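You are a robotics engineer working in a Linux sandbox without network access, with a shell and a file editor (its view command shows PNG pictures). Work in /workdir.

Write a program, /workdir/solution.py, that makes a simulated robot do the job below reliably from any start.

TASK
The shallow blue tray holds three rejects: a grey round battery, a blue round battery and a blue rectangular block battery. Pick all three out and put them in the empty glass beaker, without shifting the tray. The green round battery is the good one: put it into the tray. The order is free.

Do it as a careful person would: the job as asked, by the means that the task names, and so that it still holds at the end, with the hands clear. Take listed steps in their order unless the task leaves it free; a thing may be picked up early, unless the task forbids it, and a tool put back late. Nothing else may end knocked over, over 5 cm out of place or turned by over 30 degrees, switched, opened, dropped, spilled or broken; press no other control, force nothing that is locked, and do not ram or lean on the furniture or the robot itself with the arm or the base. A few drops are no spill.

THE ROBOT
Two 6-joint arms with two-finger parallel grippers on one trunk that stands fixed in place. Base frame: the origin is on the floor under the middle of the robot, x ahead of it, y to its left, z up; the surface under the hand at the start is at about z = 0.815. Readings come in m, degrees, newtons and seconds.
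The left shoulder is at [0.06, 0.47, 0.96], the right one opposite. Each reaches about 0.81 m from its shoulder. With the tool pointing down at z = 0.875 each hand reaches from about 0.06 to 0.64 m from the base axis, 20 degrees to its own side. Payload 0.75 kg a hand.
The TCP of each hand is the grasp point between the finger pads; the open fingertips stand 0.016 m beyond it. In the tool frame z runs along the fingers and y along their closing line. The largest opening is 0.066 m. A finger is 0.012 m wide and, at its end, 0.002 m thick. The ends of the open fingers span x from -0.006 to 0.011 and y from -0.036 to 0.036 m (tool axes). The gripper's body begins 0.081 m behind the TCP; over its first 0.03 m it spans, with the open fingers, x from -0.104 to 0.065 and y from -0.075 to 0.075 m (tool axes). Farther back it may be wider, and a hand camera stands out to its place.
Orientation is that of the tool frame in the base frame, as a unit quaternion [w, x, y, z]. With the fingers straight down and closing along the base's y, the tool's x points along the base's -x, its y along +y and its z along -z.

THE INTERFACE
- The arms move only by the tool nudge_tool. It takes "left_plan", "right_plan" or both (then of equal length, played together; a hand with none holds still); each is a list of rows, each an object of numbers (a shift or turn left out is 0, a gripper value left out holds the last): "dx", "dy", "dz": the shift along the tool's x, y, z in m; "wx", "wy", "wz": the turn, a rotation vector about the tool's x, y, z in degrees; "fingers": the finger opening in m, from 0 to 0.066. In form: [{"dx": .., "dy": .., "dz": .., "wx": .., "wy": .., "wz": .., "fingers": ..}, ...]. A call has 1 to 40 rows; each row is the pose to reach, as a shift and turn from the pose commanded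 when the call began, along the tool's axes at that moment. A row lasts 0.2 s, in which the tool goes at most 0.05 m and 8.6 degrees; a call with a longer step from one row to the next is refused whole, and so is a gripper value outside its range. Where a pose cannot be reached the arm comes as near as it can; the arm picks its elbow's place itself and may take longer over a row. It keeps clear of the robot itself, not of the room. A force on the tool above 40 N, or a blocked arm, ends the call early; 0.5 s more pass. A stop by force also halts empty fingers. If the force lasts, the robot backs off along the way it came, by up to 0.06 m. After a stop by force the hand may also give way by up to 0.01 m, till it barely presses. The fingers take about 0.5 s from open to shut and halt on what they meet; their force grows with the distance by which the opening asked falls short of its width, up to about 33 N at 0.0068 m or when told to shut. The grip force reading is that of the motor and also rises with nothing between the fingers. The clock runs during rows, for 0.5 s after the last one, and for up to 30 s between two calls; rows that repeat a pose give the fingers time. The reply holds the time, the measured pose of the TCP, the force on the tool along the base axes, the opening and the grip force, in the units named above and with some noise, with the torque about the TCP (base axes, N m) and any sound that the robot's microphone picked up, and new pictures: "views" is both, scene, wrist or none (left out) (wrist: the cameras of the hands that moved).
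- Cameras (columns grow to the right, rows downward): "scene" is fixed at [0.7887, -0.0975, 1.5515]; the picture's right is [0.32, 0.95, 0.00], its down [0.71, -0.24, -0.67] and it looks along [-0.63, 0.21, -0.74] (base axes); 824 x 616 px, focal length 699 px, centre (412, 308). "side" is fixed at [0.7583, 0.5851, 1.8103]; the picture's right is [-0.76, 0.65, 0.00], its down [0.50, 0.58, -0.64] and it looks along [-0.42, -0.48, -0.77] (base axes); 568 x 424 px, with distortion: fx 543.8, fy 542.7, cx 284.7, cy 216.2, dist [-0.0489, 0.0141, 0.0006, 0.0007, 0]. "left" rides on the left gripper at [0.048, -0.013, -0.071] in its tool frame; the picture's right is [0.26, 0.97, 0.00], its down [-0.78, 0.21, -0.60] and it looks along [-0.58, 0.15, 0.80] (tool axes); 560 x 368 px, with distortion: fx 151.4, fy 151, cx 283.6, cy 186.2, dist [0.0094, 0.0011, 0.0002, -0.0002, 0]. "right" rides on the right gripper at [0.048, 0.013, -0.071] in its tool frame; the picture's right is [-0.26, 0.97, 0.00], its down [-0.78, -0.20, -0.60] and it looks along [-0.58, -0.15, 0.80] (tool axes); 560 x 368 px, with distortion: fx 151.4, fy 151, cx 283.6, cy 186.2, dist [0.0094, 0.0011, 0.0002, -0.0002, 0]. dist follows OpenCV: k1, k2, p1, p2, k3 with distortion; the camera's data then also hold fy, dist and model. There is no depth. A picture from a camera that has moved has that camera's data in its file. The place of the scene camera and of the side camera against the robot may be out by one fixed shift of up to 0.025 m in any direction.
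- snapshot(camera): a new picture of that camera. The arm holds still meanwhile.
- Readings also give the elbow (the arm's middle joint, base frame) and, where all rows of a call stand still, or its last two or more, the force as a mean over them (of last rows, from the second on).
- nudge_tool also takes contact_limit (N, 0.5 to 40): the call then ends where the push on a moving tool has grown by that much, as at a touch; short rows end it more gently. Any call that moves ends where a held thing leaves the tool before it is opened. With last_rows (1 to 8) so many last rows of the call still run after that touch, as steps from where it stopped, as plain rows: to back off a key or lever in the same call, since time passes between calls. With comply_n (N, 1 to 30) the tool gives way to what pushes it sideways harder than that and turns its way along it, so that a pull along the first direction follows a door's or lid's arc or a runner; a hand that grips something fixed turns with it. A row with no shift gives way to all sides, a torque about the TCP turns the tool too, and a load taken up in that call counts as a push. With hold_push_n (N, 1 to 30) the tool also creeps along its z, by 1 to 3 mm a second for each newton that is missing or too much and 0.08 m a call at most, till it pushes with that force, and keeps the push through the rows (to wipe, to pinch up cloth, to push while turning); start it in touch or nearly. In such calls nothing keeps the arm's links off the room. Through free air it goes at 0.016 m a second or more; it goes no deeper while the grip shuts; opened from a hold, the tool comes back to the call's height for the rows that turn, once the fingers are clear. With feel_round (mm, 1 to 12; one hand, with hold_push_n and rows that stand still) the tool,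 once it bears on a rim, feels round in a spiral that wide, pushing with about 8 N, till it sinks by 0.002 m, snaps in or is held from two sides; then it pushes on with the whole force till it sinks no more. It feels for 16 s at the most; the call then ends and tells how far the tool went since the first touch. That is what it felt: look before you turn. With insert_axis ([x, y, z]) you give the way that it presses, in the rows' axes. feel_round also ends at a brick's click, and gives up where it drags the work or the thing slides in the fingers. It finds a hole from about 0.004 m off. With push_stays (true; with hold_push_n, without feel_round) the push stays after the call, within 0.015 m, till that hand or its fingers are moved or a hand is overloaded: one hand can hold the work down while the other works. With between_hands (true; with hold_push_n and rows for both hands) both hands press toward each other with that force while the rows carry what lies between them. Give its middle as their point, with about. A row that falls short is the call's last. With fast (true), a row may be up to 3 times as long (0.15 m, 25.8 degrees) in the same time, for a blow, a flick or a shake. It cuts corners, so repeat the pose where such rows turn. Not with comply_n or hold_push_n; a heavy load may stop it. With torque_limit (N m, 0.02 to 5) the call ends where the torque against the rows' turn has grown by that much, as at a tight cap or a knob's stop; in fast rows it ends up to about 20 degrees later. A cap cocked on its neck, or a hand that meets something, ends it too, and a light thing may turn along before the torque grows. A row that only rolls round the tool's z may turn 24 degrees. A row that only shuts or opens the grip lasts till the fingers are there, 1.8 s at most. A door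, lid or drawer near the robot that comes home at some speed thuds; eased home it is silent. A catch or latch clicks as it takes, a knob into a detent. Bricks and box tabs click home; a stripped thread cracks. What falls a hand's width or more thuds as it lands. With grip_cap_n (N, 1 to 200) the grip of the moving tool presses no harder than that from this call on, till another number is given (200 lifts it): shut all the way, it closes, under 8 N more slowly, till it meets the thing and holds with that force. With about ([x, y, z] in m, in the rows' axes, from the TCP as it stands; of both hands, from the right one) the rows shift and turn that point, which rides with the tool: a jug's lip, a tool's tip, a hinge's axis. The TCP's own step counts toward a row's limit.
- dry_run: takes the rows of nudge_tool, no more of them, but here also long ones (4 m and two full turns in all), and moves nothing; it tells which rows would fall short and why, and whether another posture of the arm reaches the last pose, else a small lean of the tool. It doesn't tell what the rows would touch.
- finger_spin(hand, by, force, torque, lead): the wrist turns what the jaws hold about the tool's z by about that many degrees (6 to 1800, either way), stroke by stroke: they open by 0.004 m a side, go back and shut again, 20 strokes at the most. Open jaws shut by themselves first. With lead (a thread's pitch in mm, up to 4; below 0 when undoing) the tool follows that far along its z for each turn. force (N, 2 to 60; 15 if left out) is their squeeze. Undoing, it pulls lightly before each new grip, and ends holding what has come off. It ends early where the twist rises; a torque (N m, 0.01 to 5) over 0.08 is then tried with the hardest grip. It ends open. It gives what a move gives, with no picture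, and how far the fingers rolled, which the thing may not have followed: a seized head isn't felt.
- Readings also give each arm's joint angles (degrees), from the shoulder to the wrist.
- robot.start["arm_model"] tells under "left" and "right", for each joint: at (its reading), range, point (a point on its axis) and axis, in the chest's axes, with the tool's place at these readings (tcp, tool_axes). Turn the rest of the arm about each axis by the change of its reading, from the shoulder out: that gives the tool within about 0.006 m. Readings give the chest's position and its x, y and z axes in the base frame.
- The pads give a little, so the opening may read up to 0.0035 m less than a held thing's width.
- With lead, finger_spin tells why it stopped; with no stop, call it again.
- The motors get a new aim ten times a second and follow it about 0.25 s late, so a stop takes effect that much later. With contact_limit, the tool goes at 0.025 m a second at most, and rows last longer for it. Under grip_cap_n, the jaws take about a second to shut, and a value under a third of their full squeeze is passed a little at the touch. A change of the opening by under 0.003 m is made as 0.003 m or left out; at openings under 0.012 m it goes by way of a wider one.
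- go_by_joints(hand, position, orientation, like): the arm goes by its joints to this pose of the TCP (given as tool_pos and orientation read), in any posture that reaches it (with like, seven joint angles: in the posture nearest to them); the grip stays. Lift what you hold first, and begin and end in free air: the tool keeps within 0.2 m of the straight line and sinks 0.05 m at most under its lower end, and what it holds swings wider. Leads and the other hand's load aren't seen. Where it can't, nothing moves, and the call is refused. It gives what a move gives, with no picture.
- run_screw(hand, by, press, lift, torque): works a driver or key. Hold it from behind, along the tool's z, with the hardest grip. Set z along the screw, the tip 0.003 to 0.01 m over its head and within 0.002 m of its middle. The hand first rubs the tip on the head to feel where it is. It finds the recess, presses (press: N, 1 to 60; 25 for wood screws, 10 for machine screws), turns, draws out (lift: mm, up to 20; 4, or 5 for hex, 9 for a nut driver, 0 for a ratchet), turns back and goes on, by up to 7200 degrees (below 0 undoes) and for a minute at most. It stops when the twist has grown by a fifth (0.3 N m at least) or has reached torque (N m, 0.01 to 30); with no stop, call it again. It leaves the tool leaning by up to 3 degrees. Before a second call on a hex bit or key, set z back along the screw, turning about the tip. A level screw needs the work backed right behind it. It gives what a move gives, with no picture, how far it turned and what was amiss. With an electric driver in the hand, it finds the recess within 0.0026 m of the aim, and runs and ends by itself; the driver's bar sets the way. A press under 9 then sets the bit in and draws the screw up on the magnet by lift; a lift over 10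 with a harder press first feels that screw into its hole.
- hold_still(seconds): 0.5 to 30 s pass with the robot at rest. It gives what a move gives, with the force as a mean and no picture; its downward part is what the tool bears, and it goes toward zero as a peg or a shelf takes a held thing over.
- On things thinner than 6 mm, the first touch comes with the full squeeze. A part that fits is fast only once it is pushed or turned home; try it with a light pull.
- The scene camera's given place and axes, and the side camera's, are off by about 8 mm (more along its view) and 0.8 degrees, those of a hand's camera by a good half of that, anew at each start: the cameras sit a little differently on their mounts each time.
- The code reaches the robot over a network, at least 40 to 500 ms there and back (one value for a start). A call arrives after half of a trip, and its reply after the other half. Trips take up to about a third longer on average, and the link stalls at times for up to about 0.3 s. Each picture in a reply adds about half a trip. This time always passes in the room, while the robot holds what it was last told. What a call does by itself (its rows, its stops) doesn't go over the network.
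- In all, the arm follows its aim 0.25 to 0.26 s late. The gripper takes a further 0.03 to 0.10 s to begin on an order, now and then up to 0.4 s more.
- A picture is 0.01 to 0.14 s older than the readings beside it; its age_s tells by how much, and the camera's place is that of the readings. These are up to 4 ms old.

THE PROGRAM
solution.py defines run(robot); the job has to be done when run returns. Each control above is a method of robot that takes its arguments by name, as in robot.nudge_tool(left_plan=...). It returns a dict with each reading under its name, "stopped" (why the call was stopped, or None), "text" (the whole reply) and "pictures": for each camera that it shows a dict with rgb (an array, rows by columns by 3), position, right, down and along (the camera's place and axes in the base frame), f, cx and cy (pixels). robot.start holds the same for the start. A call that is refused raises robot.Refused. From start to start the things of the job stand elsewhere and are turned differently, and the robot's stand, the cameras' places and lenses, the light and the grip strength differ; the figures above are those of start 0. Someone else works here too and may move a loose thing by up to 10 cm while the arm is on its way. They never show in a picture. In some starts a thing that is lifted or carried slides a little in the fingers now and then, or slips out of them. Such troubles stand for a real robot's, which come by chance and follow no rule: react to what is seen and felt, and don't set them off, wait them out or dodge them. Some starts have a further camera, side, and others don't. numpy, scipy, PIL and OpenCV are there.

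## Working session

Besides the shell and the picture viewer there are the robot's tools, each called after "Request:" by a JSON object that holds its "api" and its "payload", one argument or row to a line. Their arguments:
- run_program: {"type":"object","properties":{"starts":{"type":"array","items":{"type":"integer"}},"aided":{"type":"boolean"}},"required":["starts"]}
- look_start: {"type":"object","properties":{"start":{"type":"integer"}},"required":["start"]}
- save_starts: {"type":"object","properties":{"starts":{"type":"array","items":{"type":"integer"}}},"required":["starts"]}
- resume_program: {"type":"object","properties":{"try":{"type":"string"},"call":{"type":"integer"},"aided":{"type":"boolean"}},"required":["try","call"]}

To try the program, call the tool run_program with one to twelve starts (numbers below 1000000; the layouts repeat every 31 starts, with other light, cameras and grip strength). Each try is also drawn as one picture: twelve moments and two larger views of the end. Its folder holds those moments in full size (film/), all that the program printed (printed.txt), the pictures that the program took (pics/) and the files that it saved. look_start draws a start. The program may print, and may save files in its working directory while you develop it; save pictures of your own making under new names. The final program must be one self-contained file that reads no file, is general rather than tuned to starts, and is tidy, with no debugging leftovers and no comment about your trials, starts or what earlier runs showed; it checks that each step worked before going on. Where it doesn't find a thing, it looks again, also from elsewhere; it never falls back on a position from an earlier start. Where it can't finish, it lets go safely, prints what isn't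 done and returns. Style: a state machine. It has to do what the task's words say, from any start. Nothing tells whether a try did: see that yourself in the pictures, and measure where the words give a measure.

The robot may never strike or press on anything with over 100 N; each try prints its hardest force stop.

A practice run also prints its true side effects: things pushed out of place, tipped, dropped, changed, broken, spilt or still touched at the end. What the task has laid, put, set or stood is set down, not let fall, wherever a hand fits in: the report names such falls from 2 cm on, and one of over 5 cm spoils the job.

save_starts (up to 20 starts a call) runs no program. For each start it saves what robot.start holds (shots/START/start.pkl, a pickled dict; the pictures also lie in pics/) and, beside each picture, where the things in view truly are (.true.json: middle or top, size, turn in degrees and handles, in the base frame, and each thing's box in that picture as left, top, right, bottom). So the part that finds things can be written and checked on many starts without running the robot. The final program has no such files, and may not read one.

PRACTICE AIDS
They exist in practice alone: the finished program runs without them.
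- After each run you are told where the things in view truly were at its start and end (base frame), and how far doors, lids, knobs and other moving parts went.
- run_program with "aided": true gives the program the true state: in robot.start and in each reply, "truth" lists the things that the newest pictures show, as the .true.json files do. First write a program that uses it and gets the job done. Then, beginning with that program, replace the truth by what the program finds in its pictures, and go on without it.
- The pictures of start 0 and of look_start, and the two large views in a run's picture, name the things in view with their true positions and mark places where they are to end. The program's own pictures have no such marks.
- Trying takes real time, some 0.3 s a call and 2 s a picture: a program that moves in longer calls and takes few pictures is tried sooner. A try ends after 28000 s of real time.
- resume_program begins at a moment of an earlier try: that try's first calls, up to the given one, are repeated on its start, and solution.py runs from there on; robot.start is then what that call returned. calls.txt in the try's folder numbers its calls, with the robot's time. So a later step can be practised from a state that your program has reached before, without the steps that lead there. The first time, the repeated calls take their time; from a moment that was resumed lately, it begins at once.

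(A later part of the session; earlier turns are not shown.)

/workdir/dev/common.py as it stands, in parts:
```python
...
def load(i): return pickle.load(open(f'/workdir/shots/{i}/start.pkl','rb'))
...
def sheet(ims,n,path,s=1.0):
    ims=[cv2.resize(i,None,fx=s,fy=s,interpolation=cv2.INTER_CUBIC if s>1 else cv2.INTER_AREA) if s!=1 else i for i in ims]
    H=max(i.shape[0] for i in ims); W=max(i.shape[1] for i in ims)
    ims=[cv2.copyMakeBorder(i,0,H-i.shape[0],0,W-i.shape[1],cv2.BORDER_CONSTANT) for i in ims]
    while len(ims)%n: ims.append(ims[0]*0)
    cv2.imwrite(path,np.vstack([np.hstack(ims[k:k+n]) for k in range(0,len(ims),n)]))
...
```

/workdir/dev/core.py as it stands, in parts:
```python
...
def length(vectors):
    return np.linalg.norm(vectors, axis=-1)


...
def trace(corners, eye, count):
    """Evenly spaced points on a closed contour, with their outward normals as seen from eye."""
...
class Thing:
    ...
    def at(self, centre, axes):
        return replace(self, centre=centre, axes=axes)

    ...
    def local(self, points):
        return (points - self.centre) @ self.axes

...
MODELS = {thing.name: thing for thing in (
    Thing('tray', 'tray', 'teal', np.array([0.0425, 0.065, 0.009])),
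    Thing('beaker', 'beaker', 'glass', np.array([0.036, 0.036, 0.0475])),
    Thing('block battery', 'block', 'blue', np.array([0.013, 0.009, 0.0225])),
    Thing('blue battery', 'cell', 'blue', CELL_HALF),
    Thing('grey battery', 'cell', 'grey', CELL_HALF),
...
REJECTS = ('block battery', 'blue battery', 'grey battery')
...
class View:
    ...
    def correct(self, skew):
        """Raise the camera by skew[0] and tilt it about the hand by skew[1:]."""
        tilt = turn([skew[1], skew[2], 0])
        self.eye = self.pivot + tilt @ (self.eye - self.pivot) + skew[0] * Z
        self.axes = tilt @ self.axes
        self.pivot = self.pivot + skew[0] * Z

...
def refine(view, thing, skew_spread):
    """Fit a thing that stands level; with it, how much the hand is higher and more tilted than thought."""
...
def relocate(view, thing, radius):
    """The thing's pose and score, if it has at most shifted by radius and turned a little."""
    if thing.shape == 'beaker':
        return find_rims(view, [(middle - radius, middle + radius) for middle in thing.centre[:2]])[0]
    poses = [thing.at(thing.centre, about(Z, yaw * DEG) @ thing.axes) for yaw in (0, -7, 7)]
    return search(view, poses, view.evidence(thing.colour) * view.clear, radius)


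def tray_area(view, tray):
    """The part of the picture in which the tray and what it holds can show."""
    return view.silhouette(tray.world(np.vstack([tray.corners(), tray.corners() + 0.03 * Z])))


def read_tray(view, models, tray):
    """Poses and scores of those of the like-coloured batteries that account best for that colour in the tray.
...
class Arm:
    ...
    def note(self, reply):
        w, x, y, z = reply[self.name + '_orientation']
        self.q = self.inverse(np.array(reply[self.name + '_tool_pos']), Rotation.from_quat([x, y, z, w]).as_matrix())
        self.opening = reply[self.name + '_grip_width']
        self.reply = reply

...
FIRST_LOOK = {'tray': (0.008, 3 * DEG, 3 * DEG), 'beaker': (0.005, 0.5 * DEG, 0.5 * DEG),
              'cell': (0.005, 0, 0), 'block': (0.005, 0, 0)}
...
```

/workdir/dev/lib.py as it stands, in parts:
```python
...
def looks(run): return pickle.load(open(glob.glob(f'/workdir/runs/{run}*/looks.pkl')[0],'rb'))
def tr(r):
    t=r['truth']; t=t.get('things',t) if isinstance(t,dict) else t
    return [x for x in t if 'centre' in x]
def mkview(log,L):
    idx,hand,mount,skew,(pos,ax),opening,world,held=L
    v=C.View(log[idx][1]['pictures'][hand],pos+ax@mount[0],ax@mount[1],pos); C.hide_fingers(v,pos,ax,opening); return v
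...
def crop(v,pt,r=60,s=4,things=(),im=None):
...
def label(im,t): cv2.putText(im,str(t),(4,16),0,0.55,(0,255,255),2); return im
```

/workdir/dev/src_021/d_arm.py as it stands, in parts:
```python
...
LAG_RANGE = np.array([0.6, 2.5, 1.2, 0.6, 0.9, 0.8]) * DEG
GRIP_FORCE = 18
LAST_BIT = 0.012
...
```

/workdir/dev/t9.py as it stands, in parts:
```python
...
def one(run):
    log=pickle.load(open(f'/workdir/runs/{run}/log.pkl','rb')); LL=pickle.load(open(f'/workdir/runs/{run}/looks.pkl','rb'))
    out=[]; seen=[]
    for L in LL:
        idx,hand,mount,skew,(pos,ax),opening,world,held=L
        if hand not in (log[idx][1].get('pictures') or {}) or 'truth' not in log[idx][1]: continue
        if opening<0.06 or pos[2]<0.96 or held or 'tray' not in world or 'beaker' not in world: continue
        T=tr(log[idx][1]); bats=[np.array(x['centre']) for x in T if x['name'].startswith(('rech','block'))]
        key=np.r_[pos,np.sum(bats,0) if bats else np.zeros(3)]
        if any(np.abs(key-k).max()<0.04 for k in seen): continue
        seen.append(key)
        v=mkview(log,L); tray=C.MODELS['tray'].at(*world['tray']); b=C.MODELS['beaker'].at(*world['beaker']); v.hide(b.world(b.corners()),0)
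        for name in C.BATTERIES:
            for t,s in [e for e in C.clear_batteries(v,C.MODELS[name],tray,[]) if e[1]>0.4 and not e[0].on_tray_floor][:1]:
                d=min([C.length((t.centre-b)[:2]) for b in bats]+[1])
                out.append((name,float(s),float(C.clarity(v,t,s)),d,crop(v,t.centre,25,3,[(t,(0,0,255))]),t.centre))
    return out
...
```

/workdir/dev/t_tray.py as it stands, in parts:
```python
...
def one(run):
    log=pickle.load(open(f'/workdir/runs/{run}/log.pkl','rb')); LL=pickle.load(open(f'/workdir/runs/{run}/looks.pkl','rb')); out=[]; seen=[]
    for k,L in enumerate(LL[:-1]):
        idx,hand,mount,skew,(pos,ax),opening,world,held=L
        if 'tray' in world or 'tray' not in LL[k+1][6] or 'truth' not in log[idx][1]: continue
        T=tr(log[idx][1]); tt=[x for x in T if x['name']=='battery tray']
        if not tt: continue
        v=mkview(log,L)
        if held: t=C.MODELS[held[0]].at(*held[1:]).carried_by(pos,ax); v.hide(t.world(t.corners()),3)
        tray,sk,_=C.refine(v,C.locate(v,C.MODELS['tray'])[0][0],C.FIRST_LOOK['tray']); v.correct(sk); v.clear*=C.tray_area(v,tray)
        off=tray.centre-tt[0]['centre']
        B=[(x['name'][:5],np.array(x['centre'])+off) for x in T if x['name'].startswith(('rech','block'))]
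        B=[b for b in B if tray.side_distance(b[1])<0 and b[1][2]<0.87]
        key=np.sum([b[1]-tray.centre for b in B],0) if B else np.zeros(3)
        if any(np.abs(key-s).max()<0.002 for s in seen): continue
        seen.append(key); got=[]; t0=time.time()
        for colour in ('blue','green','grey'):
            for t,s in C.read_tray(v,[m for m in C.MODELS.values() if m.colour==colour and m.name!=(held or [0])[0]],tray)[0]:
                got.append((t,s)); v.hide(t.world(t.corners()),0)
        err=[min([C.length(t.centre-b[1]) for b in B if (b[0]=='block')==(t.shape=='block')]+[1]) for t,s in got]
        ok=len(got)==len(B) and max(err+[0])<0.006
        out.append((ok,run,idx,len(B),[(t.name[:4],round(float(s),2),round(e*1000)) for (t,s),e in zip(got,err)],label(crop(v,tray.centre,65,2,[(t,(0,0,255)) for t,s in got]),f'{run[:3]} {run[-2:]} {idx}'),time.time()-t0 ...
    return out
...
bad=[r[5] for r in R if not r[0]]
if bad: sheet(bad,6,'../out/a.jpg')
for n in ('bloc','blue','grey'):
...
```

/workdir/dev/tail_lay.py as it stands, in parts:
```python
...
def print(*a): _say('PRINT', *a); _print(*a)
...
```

View /workdir/out/a.jpg

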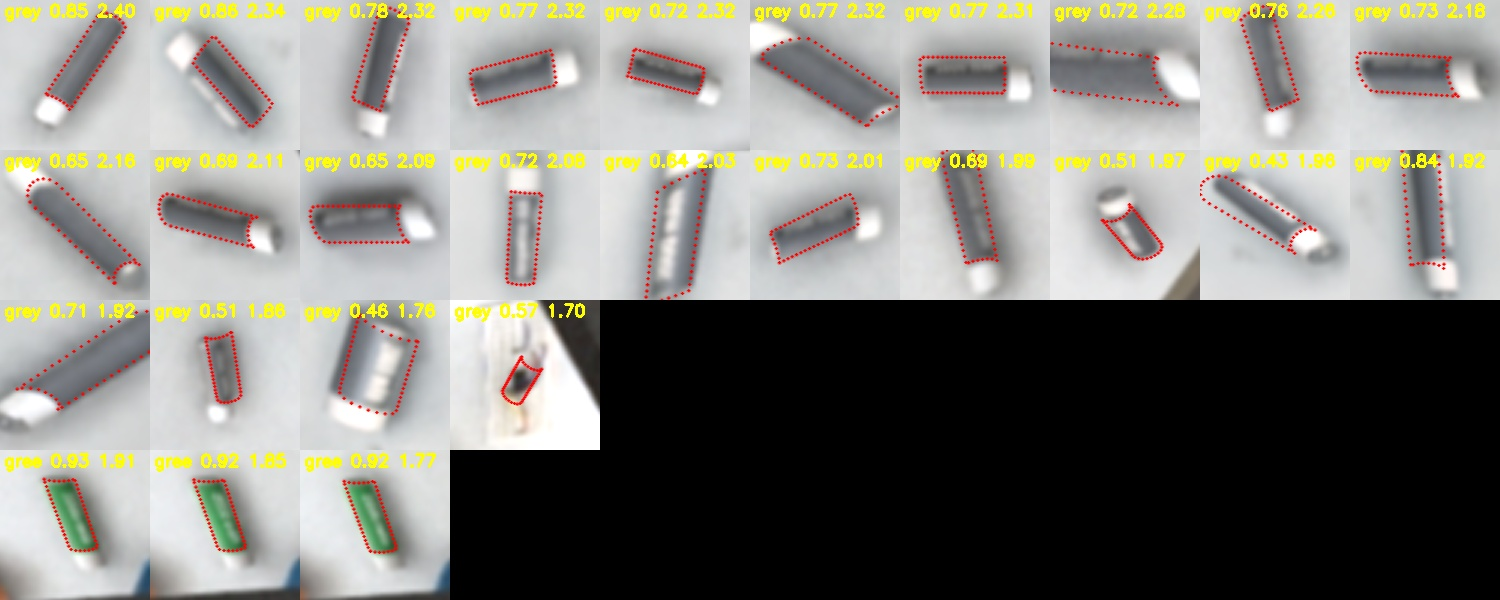

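```bash
cd /workdir/dev; sed -i 's/crop(v,tray.centre,65,2,/crop(v,tray.centre,55,3,/; s/sheet(bad,6/sheet(bad,3/' t_tray.py; python t_tray.py 018_start35 020_start39 021_start1 021_start26 | head -8; grep -n "VERIFY\|PRINT\|CHOOSE" ../runs/021_start1/trace.txt | head -12 | cut -c1-150; sed -n '/^\[3[2-9]\]\|^\[4[0-9]\]\|^\[5[0-2]\]/p' ../runs/021_start1/trace.txt | cut -c1-160 | head -40
```

```text
22 16 time 3.3519980907440186
('018_start35', 33, 3, [('bloc', 0.58, 12), ('blue', 0.56, 4), ('grey', 0.83, 2)])
('018_start35', 117, 1, [])
('020_start39', 90, 2, [('blue', 0.81, 10), ('grey', 0.96, 1)])
('021_start1', 32, 3, [('bloc', 0.71, 10), ('blue', 0.67, 2), ('grey', 0.94, 2)])
('021_start1', 137, 3, [('blue', 0.69, 3), ('bloc', 0.67, 9), ('grey', 0.9, 2)])
('021_start26', 140, 1, [])
bloc score [58.  67.4 78.5] err [ 3.   9.9 12. ]
28:[12] == SURVEY -> CHOOSE right None t 33 w 0.0661  
29:[12] == CHOOSE -> APPROACH right block battery t 33 w 0.0661 cost 2.1 lean 18 roll 0 
51:[26] PRINT Setback: carry was cut short: inj
73:[34] == SURVEY -> CHOOSE right block battery t 91 w 0.0658  
74:[34] == CHOOSE -> APPROACH right block battery t 91 w 0.0658 cost 2.0 lean 12 roll 0 
237:[132] PRINT Setback: the fingers missed the block battery
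258:[138] == SURVEY -> CHOOSE right block battery t 357 w 0.0658  
259:[138] == CHOOSE -> APPROACH right grey battery t 357 w 0.0658 cost 2.6 lean 8 roll 5 
280:[156] PRINT Setback: carry was cut short: inj
302:[164] == SURVEY -> CHOOSE right grey battery t 418 w 0.0655  
303:[164] == CHOOSE -> APPROACH right grey battery t 418 w 0.0655 cost 7.3 lean 16 roll 10 
336:[190] == RELEASE -> VERIFY right grey battery t 471 w 0.02  [('battery', [0.44, -0.05, 0.824]), ('lab bea', [0.26, -0.09, 0.862])]
[32]   travel right [ 433. -122.  995.] miss [ 1.2 -0.3 -0.1] lag [ 0.22 -0.62 -0.45  0.15 -0.    0.47] [1 1 0 1 1 1]
[32]   refine tray [439.4 -43.9 824. ] -1.5 moved [1.2 1.5] skew [-5.7  1.3  0.3] share 1.0
[32]   accept tray 0.72 True armskew [-3.4 -0.2  0.4]
[32]   refine block battery [439.7 -26.6 841. ] -0.3 moved [0.3 1.2] skew [0. 0. 0.] share 0.62
[32]   refine block battery [439.9 -30.6 827.5] -0.5 moved [-1.6 -0.7] skew [-0.  0. -0.] share 0.47
[32]   refine block battery [435.8 -33.4 831.5] 89.2 moved [0.4 2.5] skew [-0. -0.  0.] share 0.44
[32]   refine block battery [439.7 -26.6 841. ] -0.3 moved [0.3 1.2] skew [0. 0. 0.] share 0.62
[32]   refine block battery [439.9 -30.6 827.5] -0.5 moved [-1.6 -0.7] skew [-0.  0. -0.] share 0.63
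[32]   refine block battery [435.8 -33.4 831.5] 89.1 moved [0.4 0.5] skew [-0. -0.  0.] share 0.58
[32]   refine block battery [439.7 -26.6 841. ] -0.1 moved [0. 0.] skew [ 0.  0. -0.] share 0.61
[32]   accept block battery 0.71 True armskew [-3.4 -0.2  0.4]
[32]   refine blue battery [437.7 -54.2 825.5] -3.0 moved [ 0.2 -0.3] skew [-0. -0.  0.] share 0.56
[32]   accept blue battery 0.67 True armskew [-3.4 -0.2  0.4]
[32]   refine grey battery [437.2 -79.3 825.5] -0.9 moved [-0.2  0.5] skew [-0. -0. -0.] share 0.86
[32]   accept grey battery 0.94 True armskew [-3.4 -0.2  0.4]
[34]   travel right [ 259.  -94. 1041.] miss [1.3 0.1 0.5] lag [ 0.23 -2.1  -0.2  -0.08  0.43 -0.24] [1 0 1 0 1 0]
[34]   refine beaker [256.  -83.6 862.5] -0.0 moved [1.  1.4] skew [ 5.9 -0.  -0. ] share 0.95
[34]   accept beaker 0.95 True armskew [ 2.4 -0.3  0.4]
[34] == SURVEY -> CHOOSE right block battery t 91 w 0.0658  
[34] == CHOOSE -> APPROACH right block battery t 91 w 0.0658 cost 2.0 lean 12 roll 0 
[35]   travel right [441. -27. 921.] miss [ 0.5 -1.7 -3.4] lag [-0.03 -0.37 -0.84  0.    0.27  0.15] [0 1 1 0 0 1]
[35]   refine tray [437.9 -46.6 824. ] -1.1 moved [ 2.5 -2.7] skew [-1.  -0.9 -0.2] share 1.0
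[35]   accept tray 0.75 True armskew [ 1.5 -1.2  0.2]
[35]   refine block battery [435.4 -25.  841. ] 80.2 moved [-0.7  0.4] skew [0. 0. 0.] share 0.36
[35]   refine block battery [435.3 -25.  841. ] 79.4 moved [-0.1  0. ] skew [0. 0. 0.] share 0.38
[35]   accept block battery 0.52 True armskew [ 1.5 -1.2  0.2]
[37] == APPROACH -> APPROACH right block battery t 97 w 0.0383  
[39]   travel right [436. -23. 921.] miss [1.7 0.2 1.2] lag [-0.05 -0.38 -0.    0.25  0.03 -0.37] [0 1 1 1 0 0]
[39]   refine tray [438.  -48.8 824. ] -1.7 moved [ 0.1 -2.2] skew [-2.2 -1.   0.2] share 0.99
[39]   accept tray 0.66 True armskew [-0.7 -2.2  0.5]
[39]   refine block battery [437.3 -38.5 841. ] 106.4 moved [-0.3  0.6] skew [-0.  0. -0.] share 0.32
[39]   refine block battery [437.3 -38.5 841. ] 106.6 moved [0. 0.] skew [-0.  0. -0.] share 0.34
[39]   accept block battery 0.72 True armskew [-0.7 -2.2  0.5]
[41] == APPROACH -> APPROACH right block battery t 107 w 0.0383  
[43]   travel right [437. -37. 921.] miss [ 0.7 -1.3  2.5] lag [-0.01  0.08 -0.57  0.2   0.04 -0.13] [0 1 1 1 0 0]
[43]   refine tray [438.3 -49.1 824. ] -1.9 moved [ 0.3 -0.3] skew [-0.4 -0.1  0. ] share 1.0
[43]   accept tray 0.6 True armskew [-1.1 -2.4  0.5]
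[43]   refine block battery [442.3 -40.9 841. ] 178.5 moved [ 0.7 -0.1] skew [-0.  0.  0.] share 0.29
[43]   refine block battery [442.6 -39.3 841. ] 169.7 moved [0.3 1.6] skew [-0.  0. -0.] share 0.36
[43]   accept block battery 0.67 True armskew [-1.1 -2.4  0.5]
```

View /workdir/out/a.jpg

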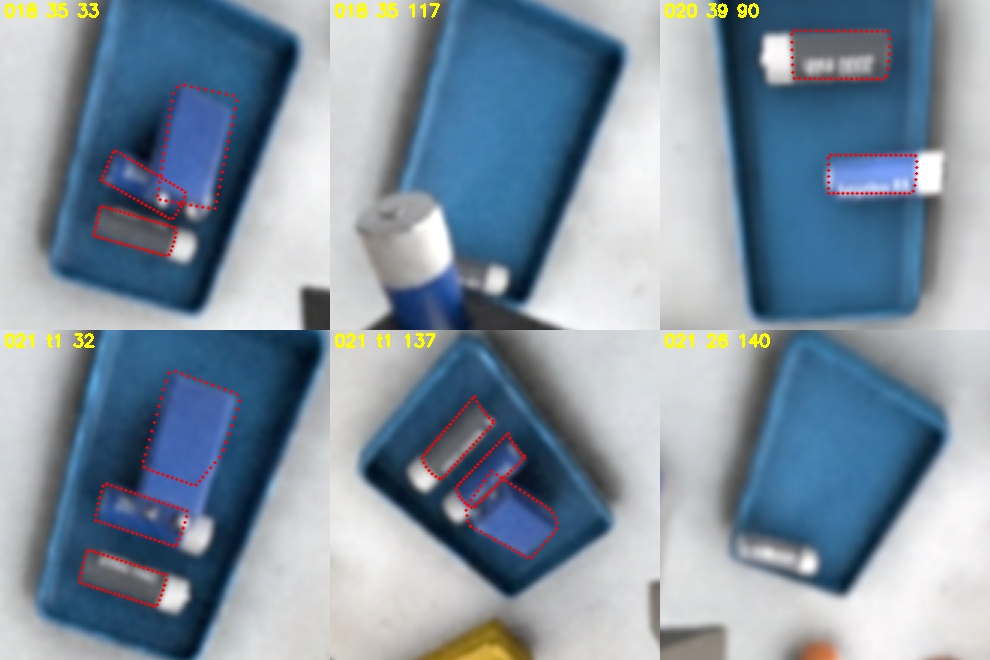

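```bash
cd /workdir/dev; cat > t18.py <<'EOF'
from lib import *
import os
for d in sorted(glob.glob('/workdir/runs/0[12]*')):
    if not os.path.exists(d+'/log.pkl'): continue
    log=pickle.load(open(d+'/log.pkl','rb')); T=open(d+'/trace.txt').read().split('\n') if os.path.exists(d+'/trace.txt') else []
    for i,(n,r,k) in enumerate(log):
        if r.get('stopped') and 'left' in r['stopped'].lower() and 'tool' in r['stopped']:
            l=[l for l in T if '==' in l and int(l[1:l.index(']')])<i][-1].split()
            hand=l[5]; g=int(l[0][1:-1]); nxt=[]
            for n2,r2,k2 in log[i+1:i+8]:
                if r2.get('truth') and len(tr(r2))>len(nxt): nxt=tr(r2)
            p=np.array(r[hand+'_tool_pos']); b=[(np.linalg.norm(np.array(x['centre'])[:2]-p[:2]),x) for x in nxt if x['name'].startswith(('rech','block'))]
            print(os.path.basename(d),i,l[2],l[6],'dt %.1f'%(r['t']-log[g][1]['t']),'dz',round((p[2]-log[g][1][hand+'_tool_pos'][2])*1000),'dxy',round(np.linalg.norm(p[:2]-log[g][1][hand+'_tool_pos'][:2])*1000),'w',log[g][1][hand+'_grip_width'])
EOF
python t18.py
```

```text
016_start30 106 GRASP green dt 2.8 dz 155 dxy 1 w 0.013
016_start30 129 GRASP green dt 2.1 dz 85 dxy 1 w 0.013
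017_start18 23 GRASP block dt 1.9 dz 83 dxy 8 w 0.0166
017_start18 103 GRASP grey dt 2.8 dz 155 dxy 27 w 0.013
017_start29 29 GRASP block dt 3.6 dz 140 dxy 22 w 0.017
017_start29 31 RECOVER block dt 1.1 dz 2 dxy 3 w 0.017
017_start29 85 GRASP grey dt 2.2 dz 112 dxy 9 w 0.0128
018_start34 27 GRASP block dt 1.6 dz 67 dxy 8 w 0.0166
018_start34 140 GRASP grey dt 2.0 dz 76 dxy 2 w 0.0129
018_start35 240 GRASP grey dt 7.0 dz 136 dxy 235 w 0.0078
018_start37 161 GRASP grey dt 1.7 dz 66 dxy 6 w 0.0128
020_start38 125 GRASP grey dt 2.4 dz 105 dxy 24 w 0.0127Traceback (most recent call last):
  File "/workdir/dev/t18.py", line 13, in <module>
    print(os.path.basename(d),i,l[2],l[6],'dt %.1f'%(r['t']-log[g][1]['t']),'dz',round((p[2]-log[g][1][hand+'_tool_pos'][2])*1000),'dxy',round(np.linalg.norm(p[:2]-log[g][1][hand+'_tool_pos'][:2])*1000),'w',log[g][1][hand+'_grip_width'])
                                                            ~~~~~~~~~^^^^^
KeyError: 't'
```

```bash
cd /workdir/dev; cat > t19.py <<'EOF'
from lib import *
run='021_start1'; log=pickle.load(open(f'/workdir/runs/{run}/log.pkl','rb')); LL=pickle.load(open(f'/workdir/runs/{run}/looks.pkl','rb'))
ims=[]
for L in [L for L in LL if 32<=L[0]<=132][:14]:
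    if 'tray' not in L[6] or L[4][0][2]>0.97: continue
    v=mkview(log,L); tray=C.MODELS['tray'].at(*L[6]['tray'])
    t,s=C.relocate(v,tray,0.02); tray,sk,sh=C.refine(v,t,C.FIRST_LOOK['tray']); v.correct(sk); v.clear*=C.tray_area(v,tray)
    got=C.read_tray(v,[C.MODELS[n] for n in C.REJECTS[:2]],tray)[0]
    T=[x for x in tr(log[L[0]][1]) if x['name'].startswith('block')]
    ims.append(label(crop(v,tray.centre,55,3,[(t,(0,0,255)) for t,s in got]),f"{L[0]} "+' '.join(f'{t.name[:4]} {s:.2f} z{t.centre[2]*1000:.0f}' for t,s in got)))
print(T); sheet(ims[:8],4,'../out/a.jpg')
EOF
python t19.py; grep -n "PRINT\|CHOOSE ->\|GRASP ->" ../runs/021_start35/trace.txt | cut -c1-170
```

```text
[{'name': 'block battery', 'centre': [0.442, -0.04, 0.835], 'size': [0.026, 0.018, 0.048], 'yaw': 1.0, 'tilt': 70, 'foot_top_z': [0.819, 0.852]}]
29:[12] == CHOOSE -> APPROACH right block battery t 29 w 0.0659 cost 2.8 lean 30 roll 0 
55:[37] == GRASP -> CARRY right block battery t 66 w 0.017  [('battery', [0.49, -0.05, 0.824]), ('lab bea', [0.327, -0.148, 0.862])]
56:[40] PRINT Setback: carry was cut short: inj
104:[51] == CHOOSE -> APPROACH right block battery t 114 w 0.0659 cost 10.6 lean 36 roll -5 
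119:[73] PRINT Setback: grasp was cut short: stopped in row 2 (right hand): the force on the tool passed its limit at 40 N (the readings are from after the stop); the com
151:[92] == CHOOSE -> APPROACH right blue battery t 186 w 0.0659 cost 10.4 lean 33 roll -15 
177:[108] == GRASP -> CARRY right blue battery t 217 w 0.0492  [('battery', [0.49, -0.05, 0.824]), ('lab bea', [0.324, -0.144, 0.862])]
178:[109] PRINT Setback: carry was cut short: stopped in row 5 (right hand): the held thing left the tool; the commanded pose is now the measured one
194:[117] == CHOOSE -> APPROACH right blue battery t 245 w 0.0659 cost 12.6 lean 39 roll -15 
220:[136] == GRASP -> CARRY right blue battery t 280 w 0.0496  [('battery', [0.49, -0.05, 0.824]), ('lab bea', [0.324, -0.144, 0.862])]
221:[137] PRINT Setback: carry was cut short: stopped in row 9 (right hand): the held thing left the tool; the commanded pose is now the measured one
236:[143] == CHOOSE -> APPROACH right grey battery t 300 w 0.0659 cost 2.2 lean 12 roll 0 
257:[157] == GRASP -> CARRY right grey battery t 325 w 0.0129  [('battery', [0.489, -0.051, 0.824]), ('lab bea', [0.324, -0.144, 0.862])]
258:[160] PRINT Setback: carry was cut short: inj
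274:[169] == CHOOSE -> APPROACH right grey battery t 356 w 0.0659 cost 2.2 lean 12 roll 0 
294:[180] == GRASP -> CARRY right grey battery t 376 w 0.0129  [('battery', [0.489, -0.051, 0.824]), ('lab bea', [0.324, -0.144, 0.862])]
311:[193] == CHOOSE -> APPROACH right blue battery t 399 w 0.0659 cost 15.8 lean 16 roll 10 
331:[207] == GRASP -> CARRY right blue battery t 424 w 0.0129  [('battery', [0.486, -0.052, 0.824]), ('lab bea', [0.324, -0.144, 0.862])]
332:[208] PRINT Setback: carry was cut short: stopped in row 6 (right hand): the held thing left the tool; the commanded pose is now the measured one
345:[215] == CHOOSE -> APPROACH right blue battery t 444 w 0.0655 cost 12.9 lean 20 roll 16 
365:[229] == GRASP -> CARRY right blue battery t 470 w 0.0129  [('battery', [0.483, -0.053, 0.824]), ('lab bea', [0.324, -0.144, 0.862])]
366:[230] PRINT Setback: carry was cut short: stopped in row 4 (right hand): the held thing left the tool; the commanded pose is now the measured one
379:[237] == CHOOSE -> APPROACH right blue battery t 496 w 0.0659 cost 13.8 lean 1 roll -1 
399:[251] == GRASP -> CARRY right blue battery t 523 w 0.05  [('battery', [0.483, -0.053, 0.824]), ('lab bea', [0.324, -0.144, 0.862])]
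412:[262] == CHOOSE -> APPROACH right blue battery t 552 w 0.0659 cost 2.7 lean 12 roll 0 
426:[277] == GRASP -> CARRY right blue battery t 584 w 0.0129  [('battery', [0.483, -0.053, 0.824]), ('lab bea', [0.324, -0.144, 0.862])]
443:[289] == CHOOSE -> SURVEY right blue battery t 608 w 0.0659 cost 1.4 lean 0 roll 0 
449:[293] == CHOOSE -> APPROACH right green battery t 618 w 0.0659 cost 1.3 lean 12 roll 0 
463:[307] == GRASP -> CARRY right green battery t 645 w 0.0129  [('battery', [0.483, -0.053, 0.824]), ('lab bea', [0.324, -0.144, 0.862])]
482:[321] == CHOOSE -> FINISH right green battery t 679 w 0.0659 cost 0.0 lean 12 roll 0 
485:[323] PRINT Done: the three rejects are in the beaker and the green battery is in the tray.
```

View /workdir/out/a.jpg

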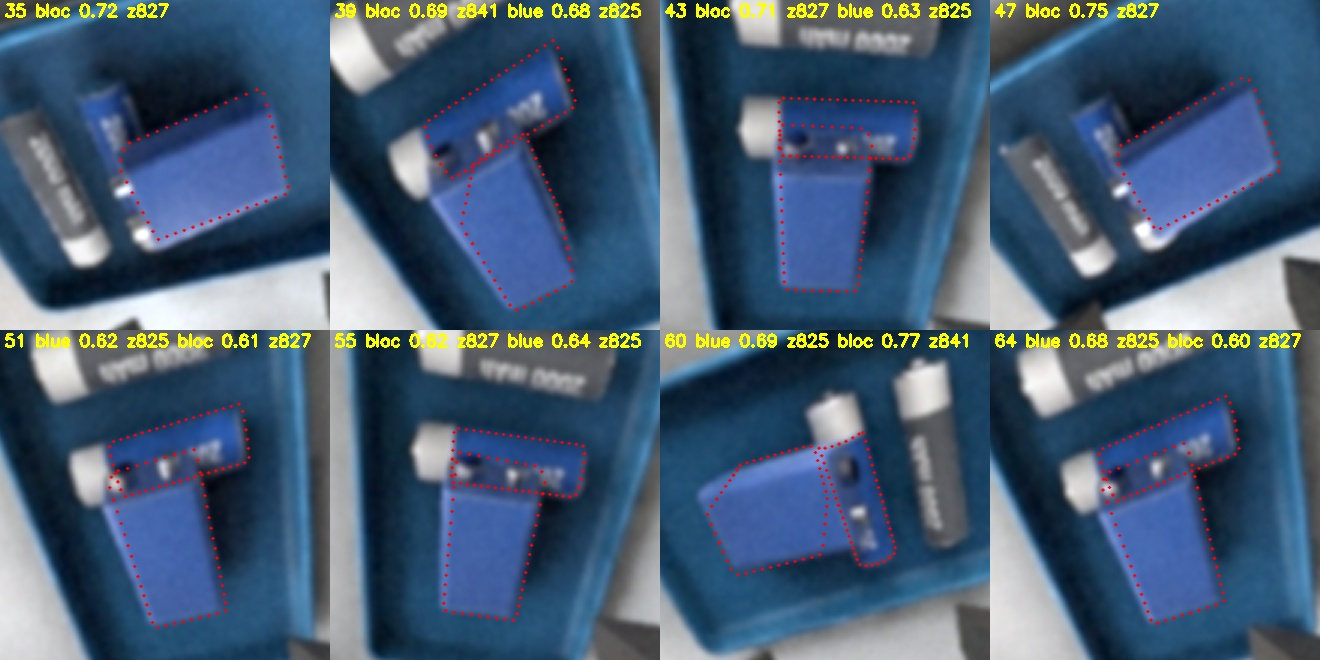

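```bash
cd /workdir/dev; grep -n "sink left\|line_up" ../runs/021_start35/trace.txt | sed -n '3,40p' | cut -c1-110 | grep sink; cat > t20.py <<'EOF'
from lib import *
run='021_start35'; log=pickle.load(open(f'/workdir/runs/{run}/log.pkl','rb')); LL=pickle.load(open(f'/workdir/runs/{run}/looks.pkl','rb'))
ims=[]
for g in (73,108,136,207,229,251):
    L=[L for L in LL if L[0]<=g][-1]; v=mkview(log,L); W=L[6]
    name='block battery' if g==73 else 'blue battery'
    t=C.MODELS[name].at(*W[name]); tray=C.MODELS['tray'].at(*W['tray'])
    ims.append(label(crop(v,t.centre,80,2,[(t,(0,0,255))]),f'{L[0]}'))
    T=tr(log[L[0]][1]); tt=[x for x in T if x['name']=='battery tray'][0]
    print(g,'est',tray.local(t.centre)*1000,[(x['name'][:5],(np.array(x['centre'])-tt['centre'])@tray.axes*1000,x.get('tilt')) for x in T if x['name'].startswith(('rech','block')) and C.length(np.array(x['centre'])-tt['centre'])<.07])
sheet(ims,3,'../out/a.jpg')
EOF
python t20.py
```

```text
49:[24]   sink left -1.7 off [-1.7 -0.3 -1.7] lag [-2.2  -0.73] 
53:[34]   sink left 1.5 off [ 1.5 -0.7  1.5] lag [-3.13 -0.73] 
118:[69]   sink left 4.8 off [2.6 1.5 5. ] lag [-2.2  -0.91] STUCK
144:[87]   sink left 1.2 off [0.6 0.2 1.2] lag [-2.2  -0.13] 
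175:[104]   sink left 1.2 off [-0.9  0.5  1.2] lag [-2.2  -0.41] 
218:[132]   sink left -0.6 off [ 1.6 -0.6 -0.6] lag [-2.2  -0.64] 
255:[153]   sink left 0.6 off [-0.5  0.1  0.6] lag [-2.2  -0.53] 
292:[176]   sink left -0.4 off [-0.1 -1.5 -0.4] lag [-2.2  -0.35] 
304:[188]   sink left 1.2 off [1.8 0.1 1.2] lag [-2.2  -0.38] 
329:[203]   sink left -0.7 off [-1.  -0.2 -0.7] lag [-2.2  -0.48] 
363:[225]   sink left -0.9 off [-1.4 -1.2 -0.9] lag [-2.2  -0.59] 
397:[247]   sink left 0.9 off [-0.4  0.7  0.9] lag [-2.2  -0.46] 
405:[256]   sink left 0.2 off [ 1.3 -1.   0.2] lag [-2.2   0.09] 
424:[273]   sink left 1.4 off [ 1.7 -0.3  1.4] lag [-2.2  -0.53] 
436:[284]   sink left 0.4 off [1.2 0.2 0.4] lag [-2.2  -0.14] 
461:[303]   sink left 1.6 off [1.6 0.8 1.6] lag [-2.2 -0.2] 
473:[315]   sink left 0.4 off [0.4 1.1 0.4] lag [-2.2  -0.61] 
73 est [ -4.8 101.3   0. ] [('recha', array([  1.5, -32. ,   2. ]), 15), ('recha', array([  0.6, -12. ,   2. ]), 73)]
108 est [-1.  -9.8  1.5] [('recha', array([  1.9, -31.9,   2. ]), 15), ('recha', array([  0.7, -12. ,   2. ]), 73)]
136 est [-2.6 -8.2  1.5] [('recha', array([  2. , -31.9,   2. ]), 15), ('recha', array([ -0.4, -10. ,   2. ]), 72)]
207 est [-30.9 -35.7   1.5] [('recha', array([-29.9, -35.9,   2. ]), 114)]
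229 est [-28.8 -33.8   1.5] [('recha', array([-26.6, -34. ,   2. ]), 97)]
251 est [-32.6 -29.9   1.5] [('recha', array([-30. , -30.3,   2. ]), 31)]
```

View /workdir/out/a.jpg

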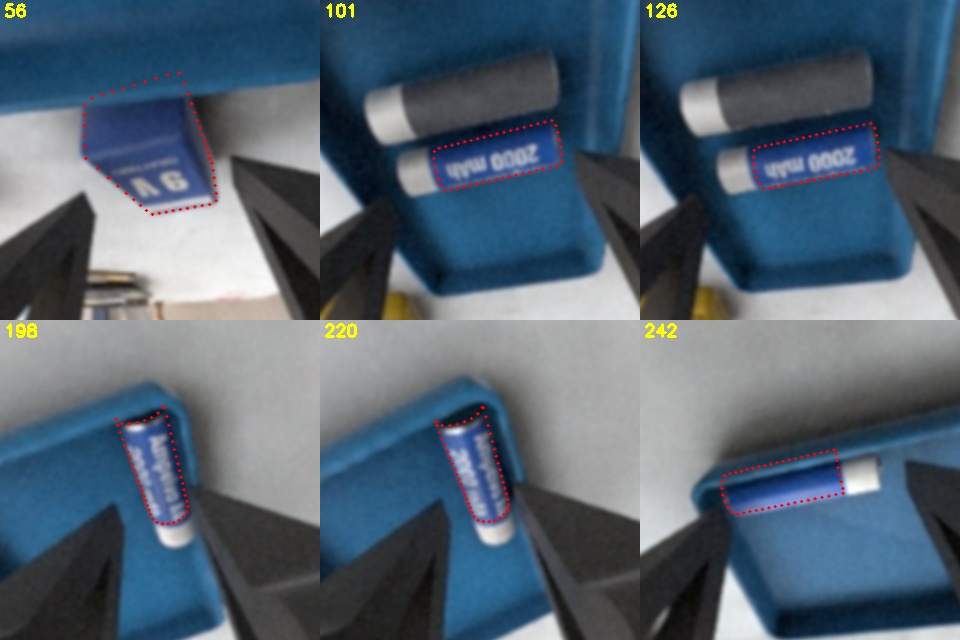

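```bash
cd /workdir/dev; cat > ../solution.py <<'EOF'
import numpy as np
from scipy.spatial.transform import Rotation
def run(robot):
    np.set_printoptions(suppress=True,precision=1)
    def show(r):
        w,x,y,z=r['right_orientation']; R=Rotation.from_quat([x,y,z,w]).as_matrix(); p=np.array(r['right_tool_pos'])
        t=r.get('truth') or []; t=t.get('things',t) if isinstance(t,dict) else t
        c=sorted([np.array(x['centre']) for x in t if x['name'].startswith('rech')],key=lambda c:np.linalg.norm(c-p))[:1]
        print(round(r['t'],1),'z',round(p[2]*1000),'w',r['right_grip_width'],'F',r['right_grasp_force'],[(k-p)@R*1000 for k in c],(r['stopped'] or '')[:60]); return R
    R=show(robot.nudge_tool(right_plan=[{'fingers':0}]*7,grip_cap_n=18,views='wrist'))
    for k in range(8):
        d=np.array([0,0,0.015])@R
        R=show(robot.nudge_tool(right_plan=[dict(dx=d[0],dy=d[1],dz=d[2])],views='wrist'))
EOF
sed -n '200,210p' ../runs/021_start35/calls.txt | cut -c1-150
```

```text
200 414.1 s nudge_tool
201 415.1 s nudge_tool
202 416.2 s nudge_tool
203 417.3 s nudge_tool
204 419.8 s nudge_tool
205 421.0 s nudge_tool
206 422.3 s nudge_tool
207 423.6 s nudge_tool
208 426.0 s nudge_tool
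209 428.7 s nudge_tool
210 429.6 s go_by_joints
```

Request:
{"api": "resume_program", "payload": {
  "try": "021_start35",
  "call": 203,
  "aided": true
}}

```text
start 35: the program ran to its end; ended at 428 s after 9 calls; force stops 1, the hardest at 40 N; side effects: none; picture: runs/022_start35/film.png
truly, at the start (base frame, m): block battery middle [0.499, -0.013, 0.843], turned 0.0 degrees; lab beaker middle [0.327, -0.148, 0.862], turned -175.0 degrees; rechargeable battery middle [0.49, -0.084, 0.826], turned 0.0 degrees; rechargeable battery middle [0.49, -0.052, 0.826], turned 0.0 degrees; rechargeable battery middle [0.457, -0.263, 0.822], turned 114.0 degrees; battery tray top [0.49, -0.05, 0.818], turned -90.0 degrees; battery tray middle [0.49, -0.05, 0.824], turned -90.0 degrees; tester spring contact middle [0.571, 0.057, 0.841], slid to -0.0 (shut 0.0, open 0.004); cross screwdriver middle [0.55, -0.28, 0.83], turned -84.0 degrees; battery tester middle [0.62, 0.05, 0.829], turned -98.0 degrees; test key middle [0.642, 0.047, 0.844], slid to -0.0 (shut 0.0, open 0.002)
truly, at the end (base frame, m): block battery middle [0.316, -0.148, 0.832], turned 1.0 degrees; lab beaker middle [0.324, -0.144, 0.862], turned -173.0 degrees; rechargeable battery middle [0.332, -0.142, 0.826], turned 94.0 degrees; rechargeable battery middle [0.457, -0.086, 0.826], turned 90.0 degrees; rechargeable battery middle [0.457, -0.263, 0.822], turned 114.0 degrees; battery tray top [0.485, -0.056, 0.818], turned -90.0 degrees; battery tray middle [0.485, -0.056, 0.824], turned -90.0 degrees; tester spring contact middle [0.571, 0.057, 0.841], slid to -0.0 (shut 0.0, open 0.004); cross screwdriver middle [0.55, -0.28, 0.83], turned -84.0 degrees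; battery tester middle [0.62, 0.05, 0.829], turned -98.0 degrees; test key middle [0.642, 0.047, 0.844], slid to -0.0 (shut 0.0, open 0.002); failed print middle [0.66, -0.18, 0.823], turned -90.0 degrees; printed gear middle [0.67, -0.25, 0.826], turned -90.0 degrees; marker pen middle [0.75, -0.18, 0.824], turned -70.0 degrees; right spring contact middle [0.661, 0.182, 0.841], slid to -0.0 (shut 0.0, open 0.004); controller board middle [0.76, 0.09, 0.82], turned -70.0 degrees
truly, parts that move: tester spring contact slides from 0 (shut) to 4 (open) mm: -0 at the start, -0 to -0 on the way, -0 at the end; test key slides from 0 (shut) to 2 (open) mm: -0 at the start, -0 to -0 on the way, -0 at the end; kitchen scale tare button slides from 0 (shut) to 2 (open) mm: -0 at the start, -0 to -0 on the way, -0 at the end; right spring contact slides from 0 (shut) to 4 (open) mm: -0 at the start, -0 to -0 on the way, -0 at the end; left spring contact slides from 0 (shut) to 4 (open) mm: -0 at the start, -0 to -0 on the way, -0 at the end
419.8 z 842 w 0.0129 F 16.1 [array([-1.2,  1.3, 17.8])] 
420.8 z 845 w 0.0129 F 15.5 [array([-0.4,  1. , 17.6])] 
421.7 z 851 w 0.0129 F 15.9 [array([-0.8,  0.6, 18. ])] 
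422.7 z 857 w 0.0129 F 15.3 [array([-0.9,  1.1, 17.9])] 
423.6 z 873 w 0.0129 F 16.0 [array([-0.9,  1.2, 17.9])] 
424.6 z 888 w 0.0129 F 15.8 [array([-1.1,  1.2, 17.5])] 
425.6 z 904 w 0.0081 F 0.1 [array([  7.5, -12.4,  67. ])] 
426.7 z 906 w 0.0004 F 0.0 [array([  5.4, -17.3,  78.9])] stopped in row 1 (right hand): the held thing left the tool;
427.7 z 922 w 0.0004 F 0.0 [array([  8.1, -21.5,  93.7])]
```

```bash
cd /workdir; sed -i 's/grip_cap_n=18/grip_cap_n=200/' solution.py
```

```text
(no output)
```

Request:
{"api": "resume_program", "payload": {
  "try": "021_start35",
  "call": 203,
  "aided": true
}}

```text
start 35: the program ran to its end; ended at 427 s after 9 calls; force stops 0; side effects: cell is still touched; picture: runs/023_start35/film.png
truly, at the start (base frame, m): block battery middle [0.499, -0.013, 0.843], turned 0.0 degrees; lab beaker middle [0.327, -0.148, 0.862], turned -175.0 degrees; rechargeable battery middle [0.49, -0.084, 0.826], turned 0.0 degrees; rechargeable battery middle [0.49, -0.052, 0.826], turned 0.0 degrees; rechargeable battery middle [0.457, -0.263, 0.822], turned 114.0 degrees; battery tray top [0.49, -0.05, 0.818], turned -90.0 degrees; battery tray middle [0.49, -0.05, 0.824], turned -90.0 degrees; tester spring contact middle [0.571, 0.057, 0.841], slid to -0.0 (shut 0.0, open 0.004); cross screwdriver middle [0.55, -0.28, 0.83], turned -84.0 degrees; battery tester middle [0.62, 0.05, 0.829], turned -98.0 degrees; test key middle [0.642, 0.047, 0.844], slid to -0.0 (shut 0.0, open 0.002)
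truly, at the end (base frame, m): block battery middle [0.316, -0.148, 0.832], turned 1.0 degrees; lab beaker middle [0.324, -0.144, 0.862], turned -173.0 degrees; rechargeable battery middle [0.458, -0.089, 0.924], turned 88.0 degrees; rechargeable battery middle [0.457, -0.263, 0.822], turned 114.0 degrees; battery tray top [0.485, -0.054, 0.818], turned -91.0 degrees; battery tray middle [0.485, -0.054, 0.824], turned -91.0 degrees; tester spring contact middle [0.571, 0.057, 0.841], slid to -0.0 (shut 0.0, open 0.004); cross screwdriver middle [0.55, -0.28, 0.83], turned -84.0 degrees; battery tester middle [0.62, 0.05, 0.829], turned -98.0 degrees; test key middle [0.642, 0.047, 0.844], slid to -0.0 (shut 0.0, open 0.002); failed print middle [0.66, -0.18, 0.823], turned -90.0 degrees; printed gear middle [0.67, -0.25, 0.826], turned -90.0 degrees; marker pen middle [0.75, -0.18, 0.824], turned -70.0 degrees; right spring contact middle [0.661, 0.182, 0.841], slid to -0.0 (shut 0.0, open 0.004); controller board middle [0.76, 0.09, 0.82], turned -70.0 degrees; left spring contact middle [0.661, 0.218, 0.841], slid to -0.0 (shut 0.0, open 0.004)
truly, parts that move: tester spring contact slides from 0 (shut) to 4 (open) mm: -0 at the start, -0 to -0 on the way, -0 at the end; test key slides from 0 (shut) to 2 (open) mm: -0 at the start, -0 to -0 on the way, -0 at the end; right spring contact slides from 0 (shut) to 4 (open) mm: -0 at the start, -0 to -0 on the way, -0 at the end; left spring contact slides from 0 (shut) to 4 (open) mm: -0 at the start, -0 to -0 on the way, -0 at the end
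419.6 z 842 w 0.0126 F 33.5 [array([-1.3,  1.5, 17.6])] 
420.5 z 845 w 0.0126 F 32.9 [array([-1.6,  1.2, 17.4])] 
421.5 z 851 w 0.0126 F 32.6 [array([-0.7,  1.2, 17.6])] 
422.5 z 857 w 0.0126 F 32.7 [array([-1.1,  1. , 17.8])] 
423.4 z 874 w 0.0126 F 33.2 [array([-0.9,  1.2, 18. ])] 
424.4 z 888 w 0.0126 F 32.5 [array([-0.7,  1.3, 17.4])] 
425.4 z 904 w 0.0126 F 32.9 [array([-1.2,  1.5, 17.4])] 
426.3 z 918 w 0.0126 F 32.8 [array([-2.1,  0.9, 17.4])] 
427.3 z 940 w 0.0126 F 32.6 [array([-2.2,  1.4, 18. ])]
```

```bash
cd /workdir/dev; sed -i 's/^GRIP_FORCE = 18/GRIP_FORCE = 60/' src/d_arm.py; python build.py tail.py
```

```text
(no output)
```

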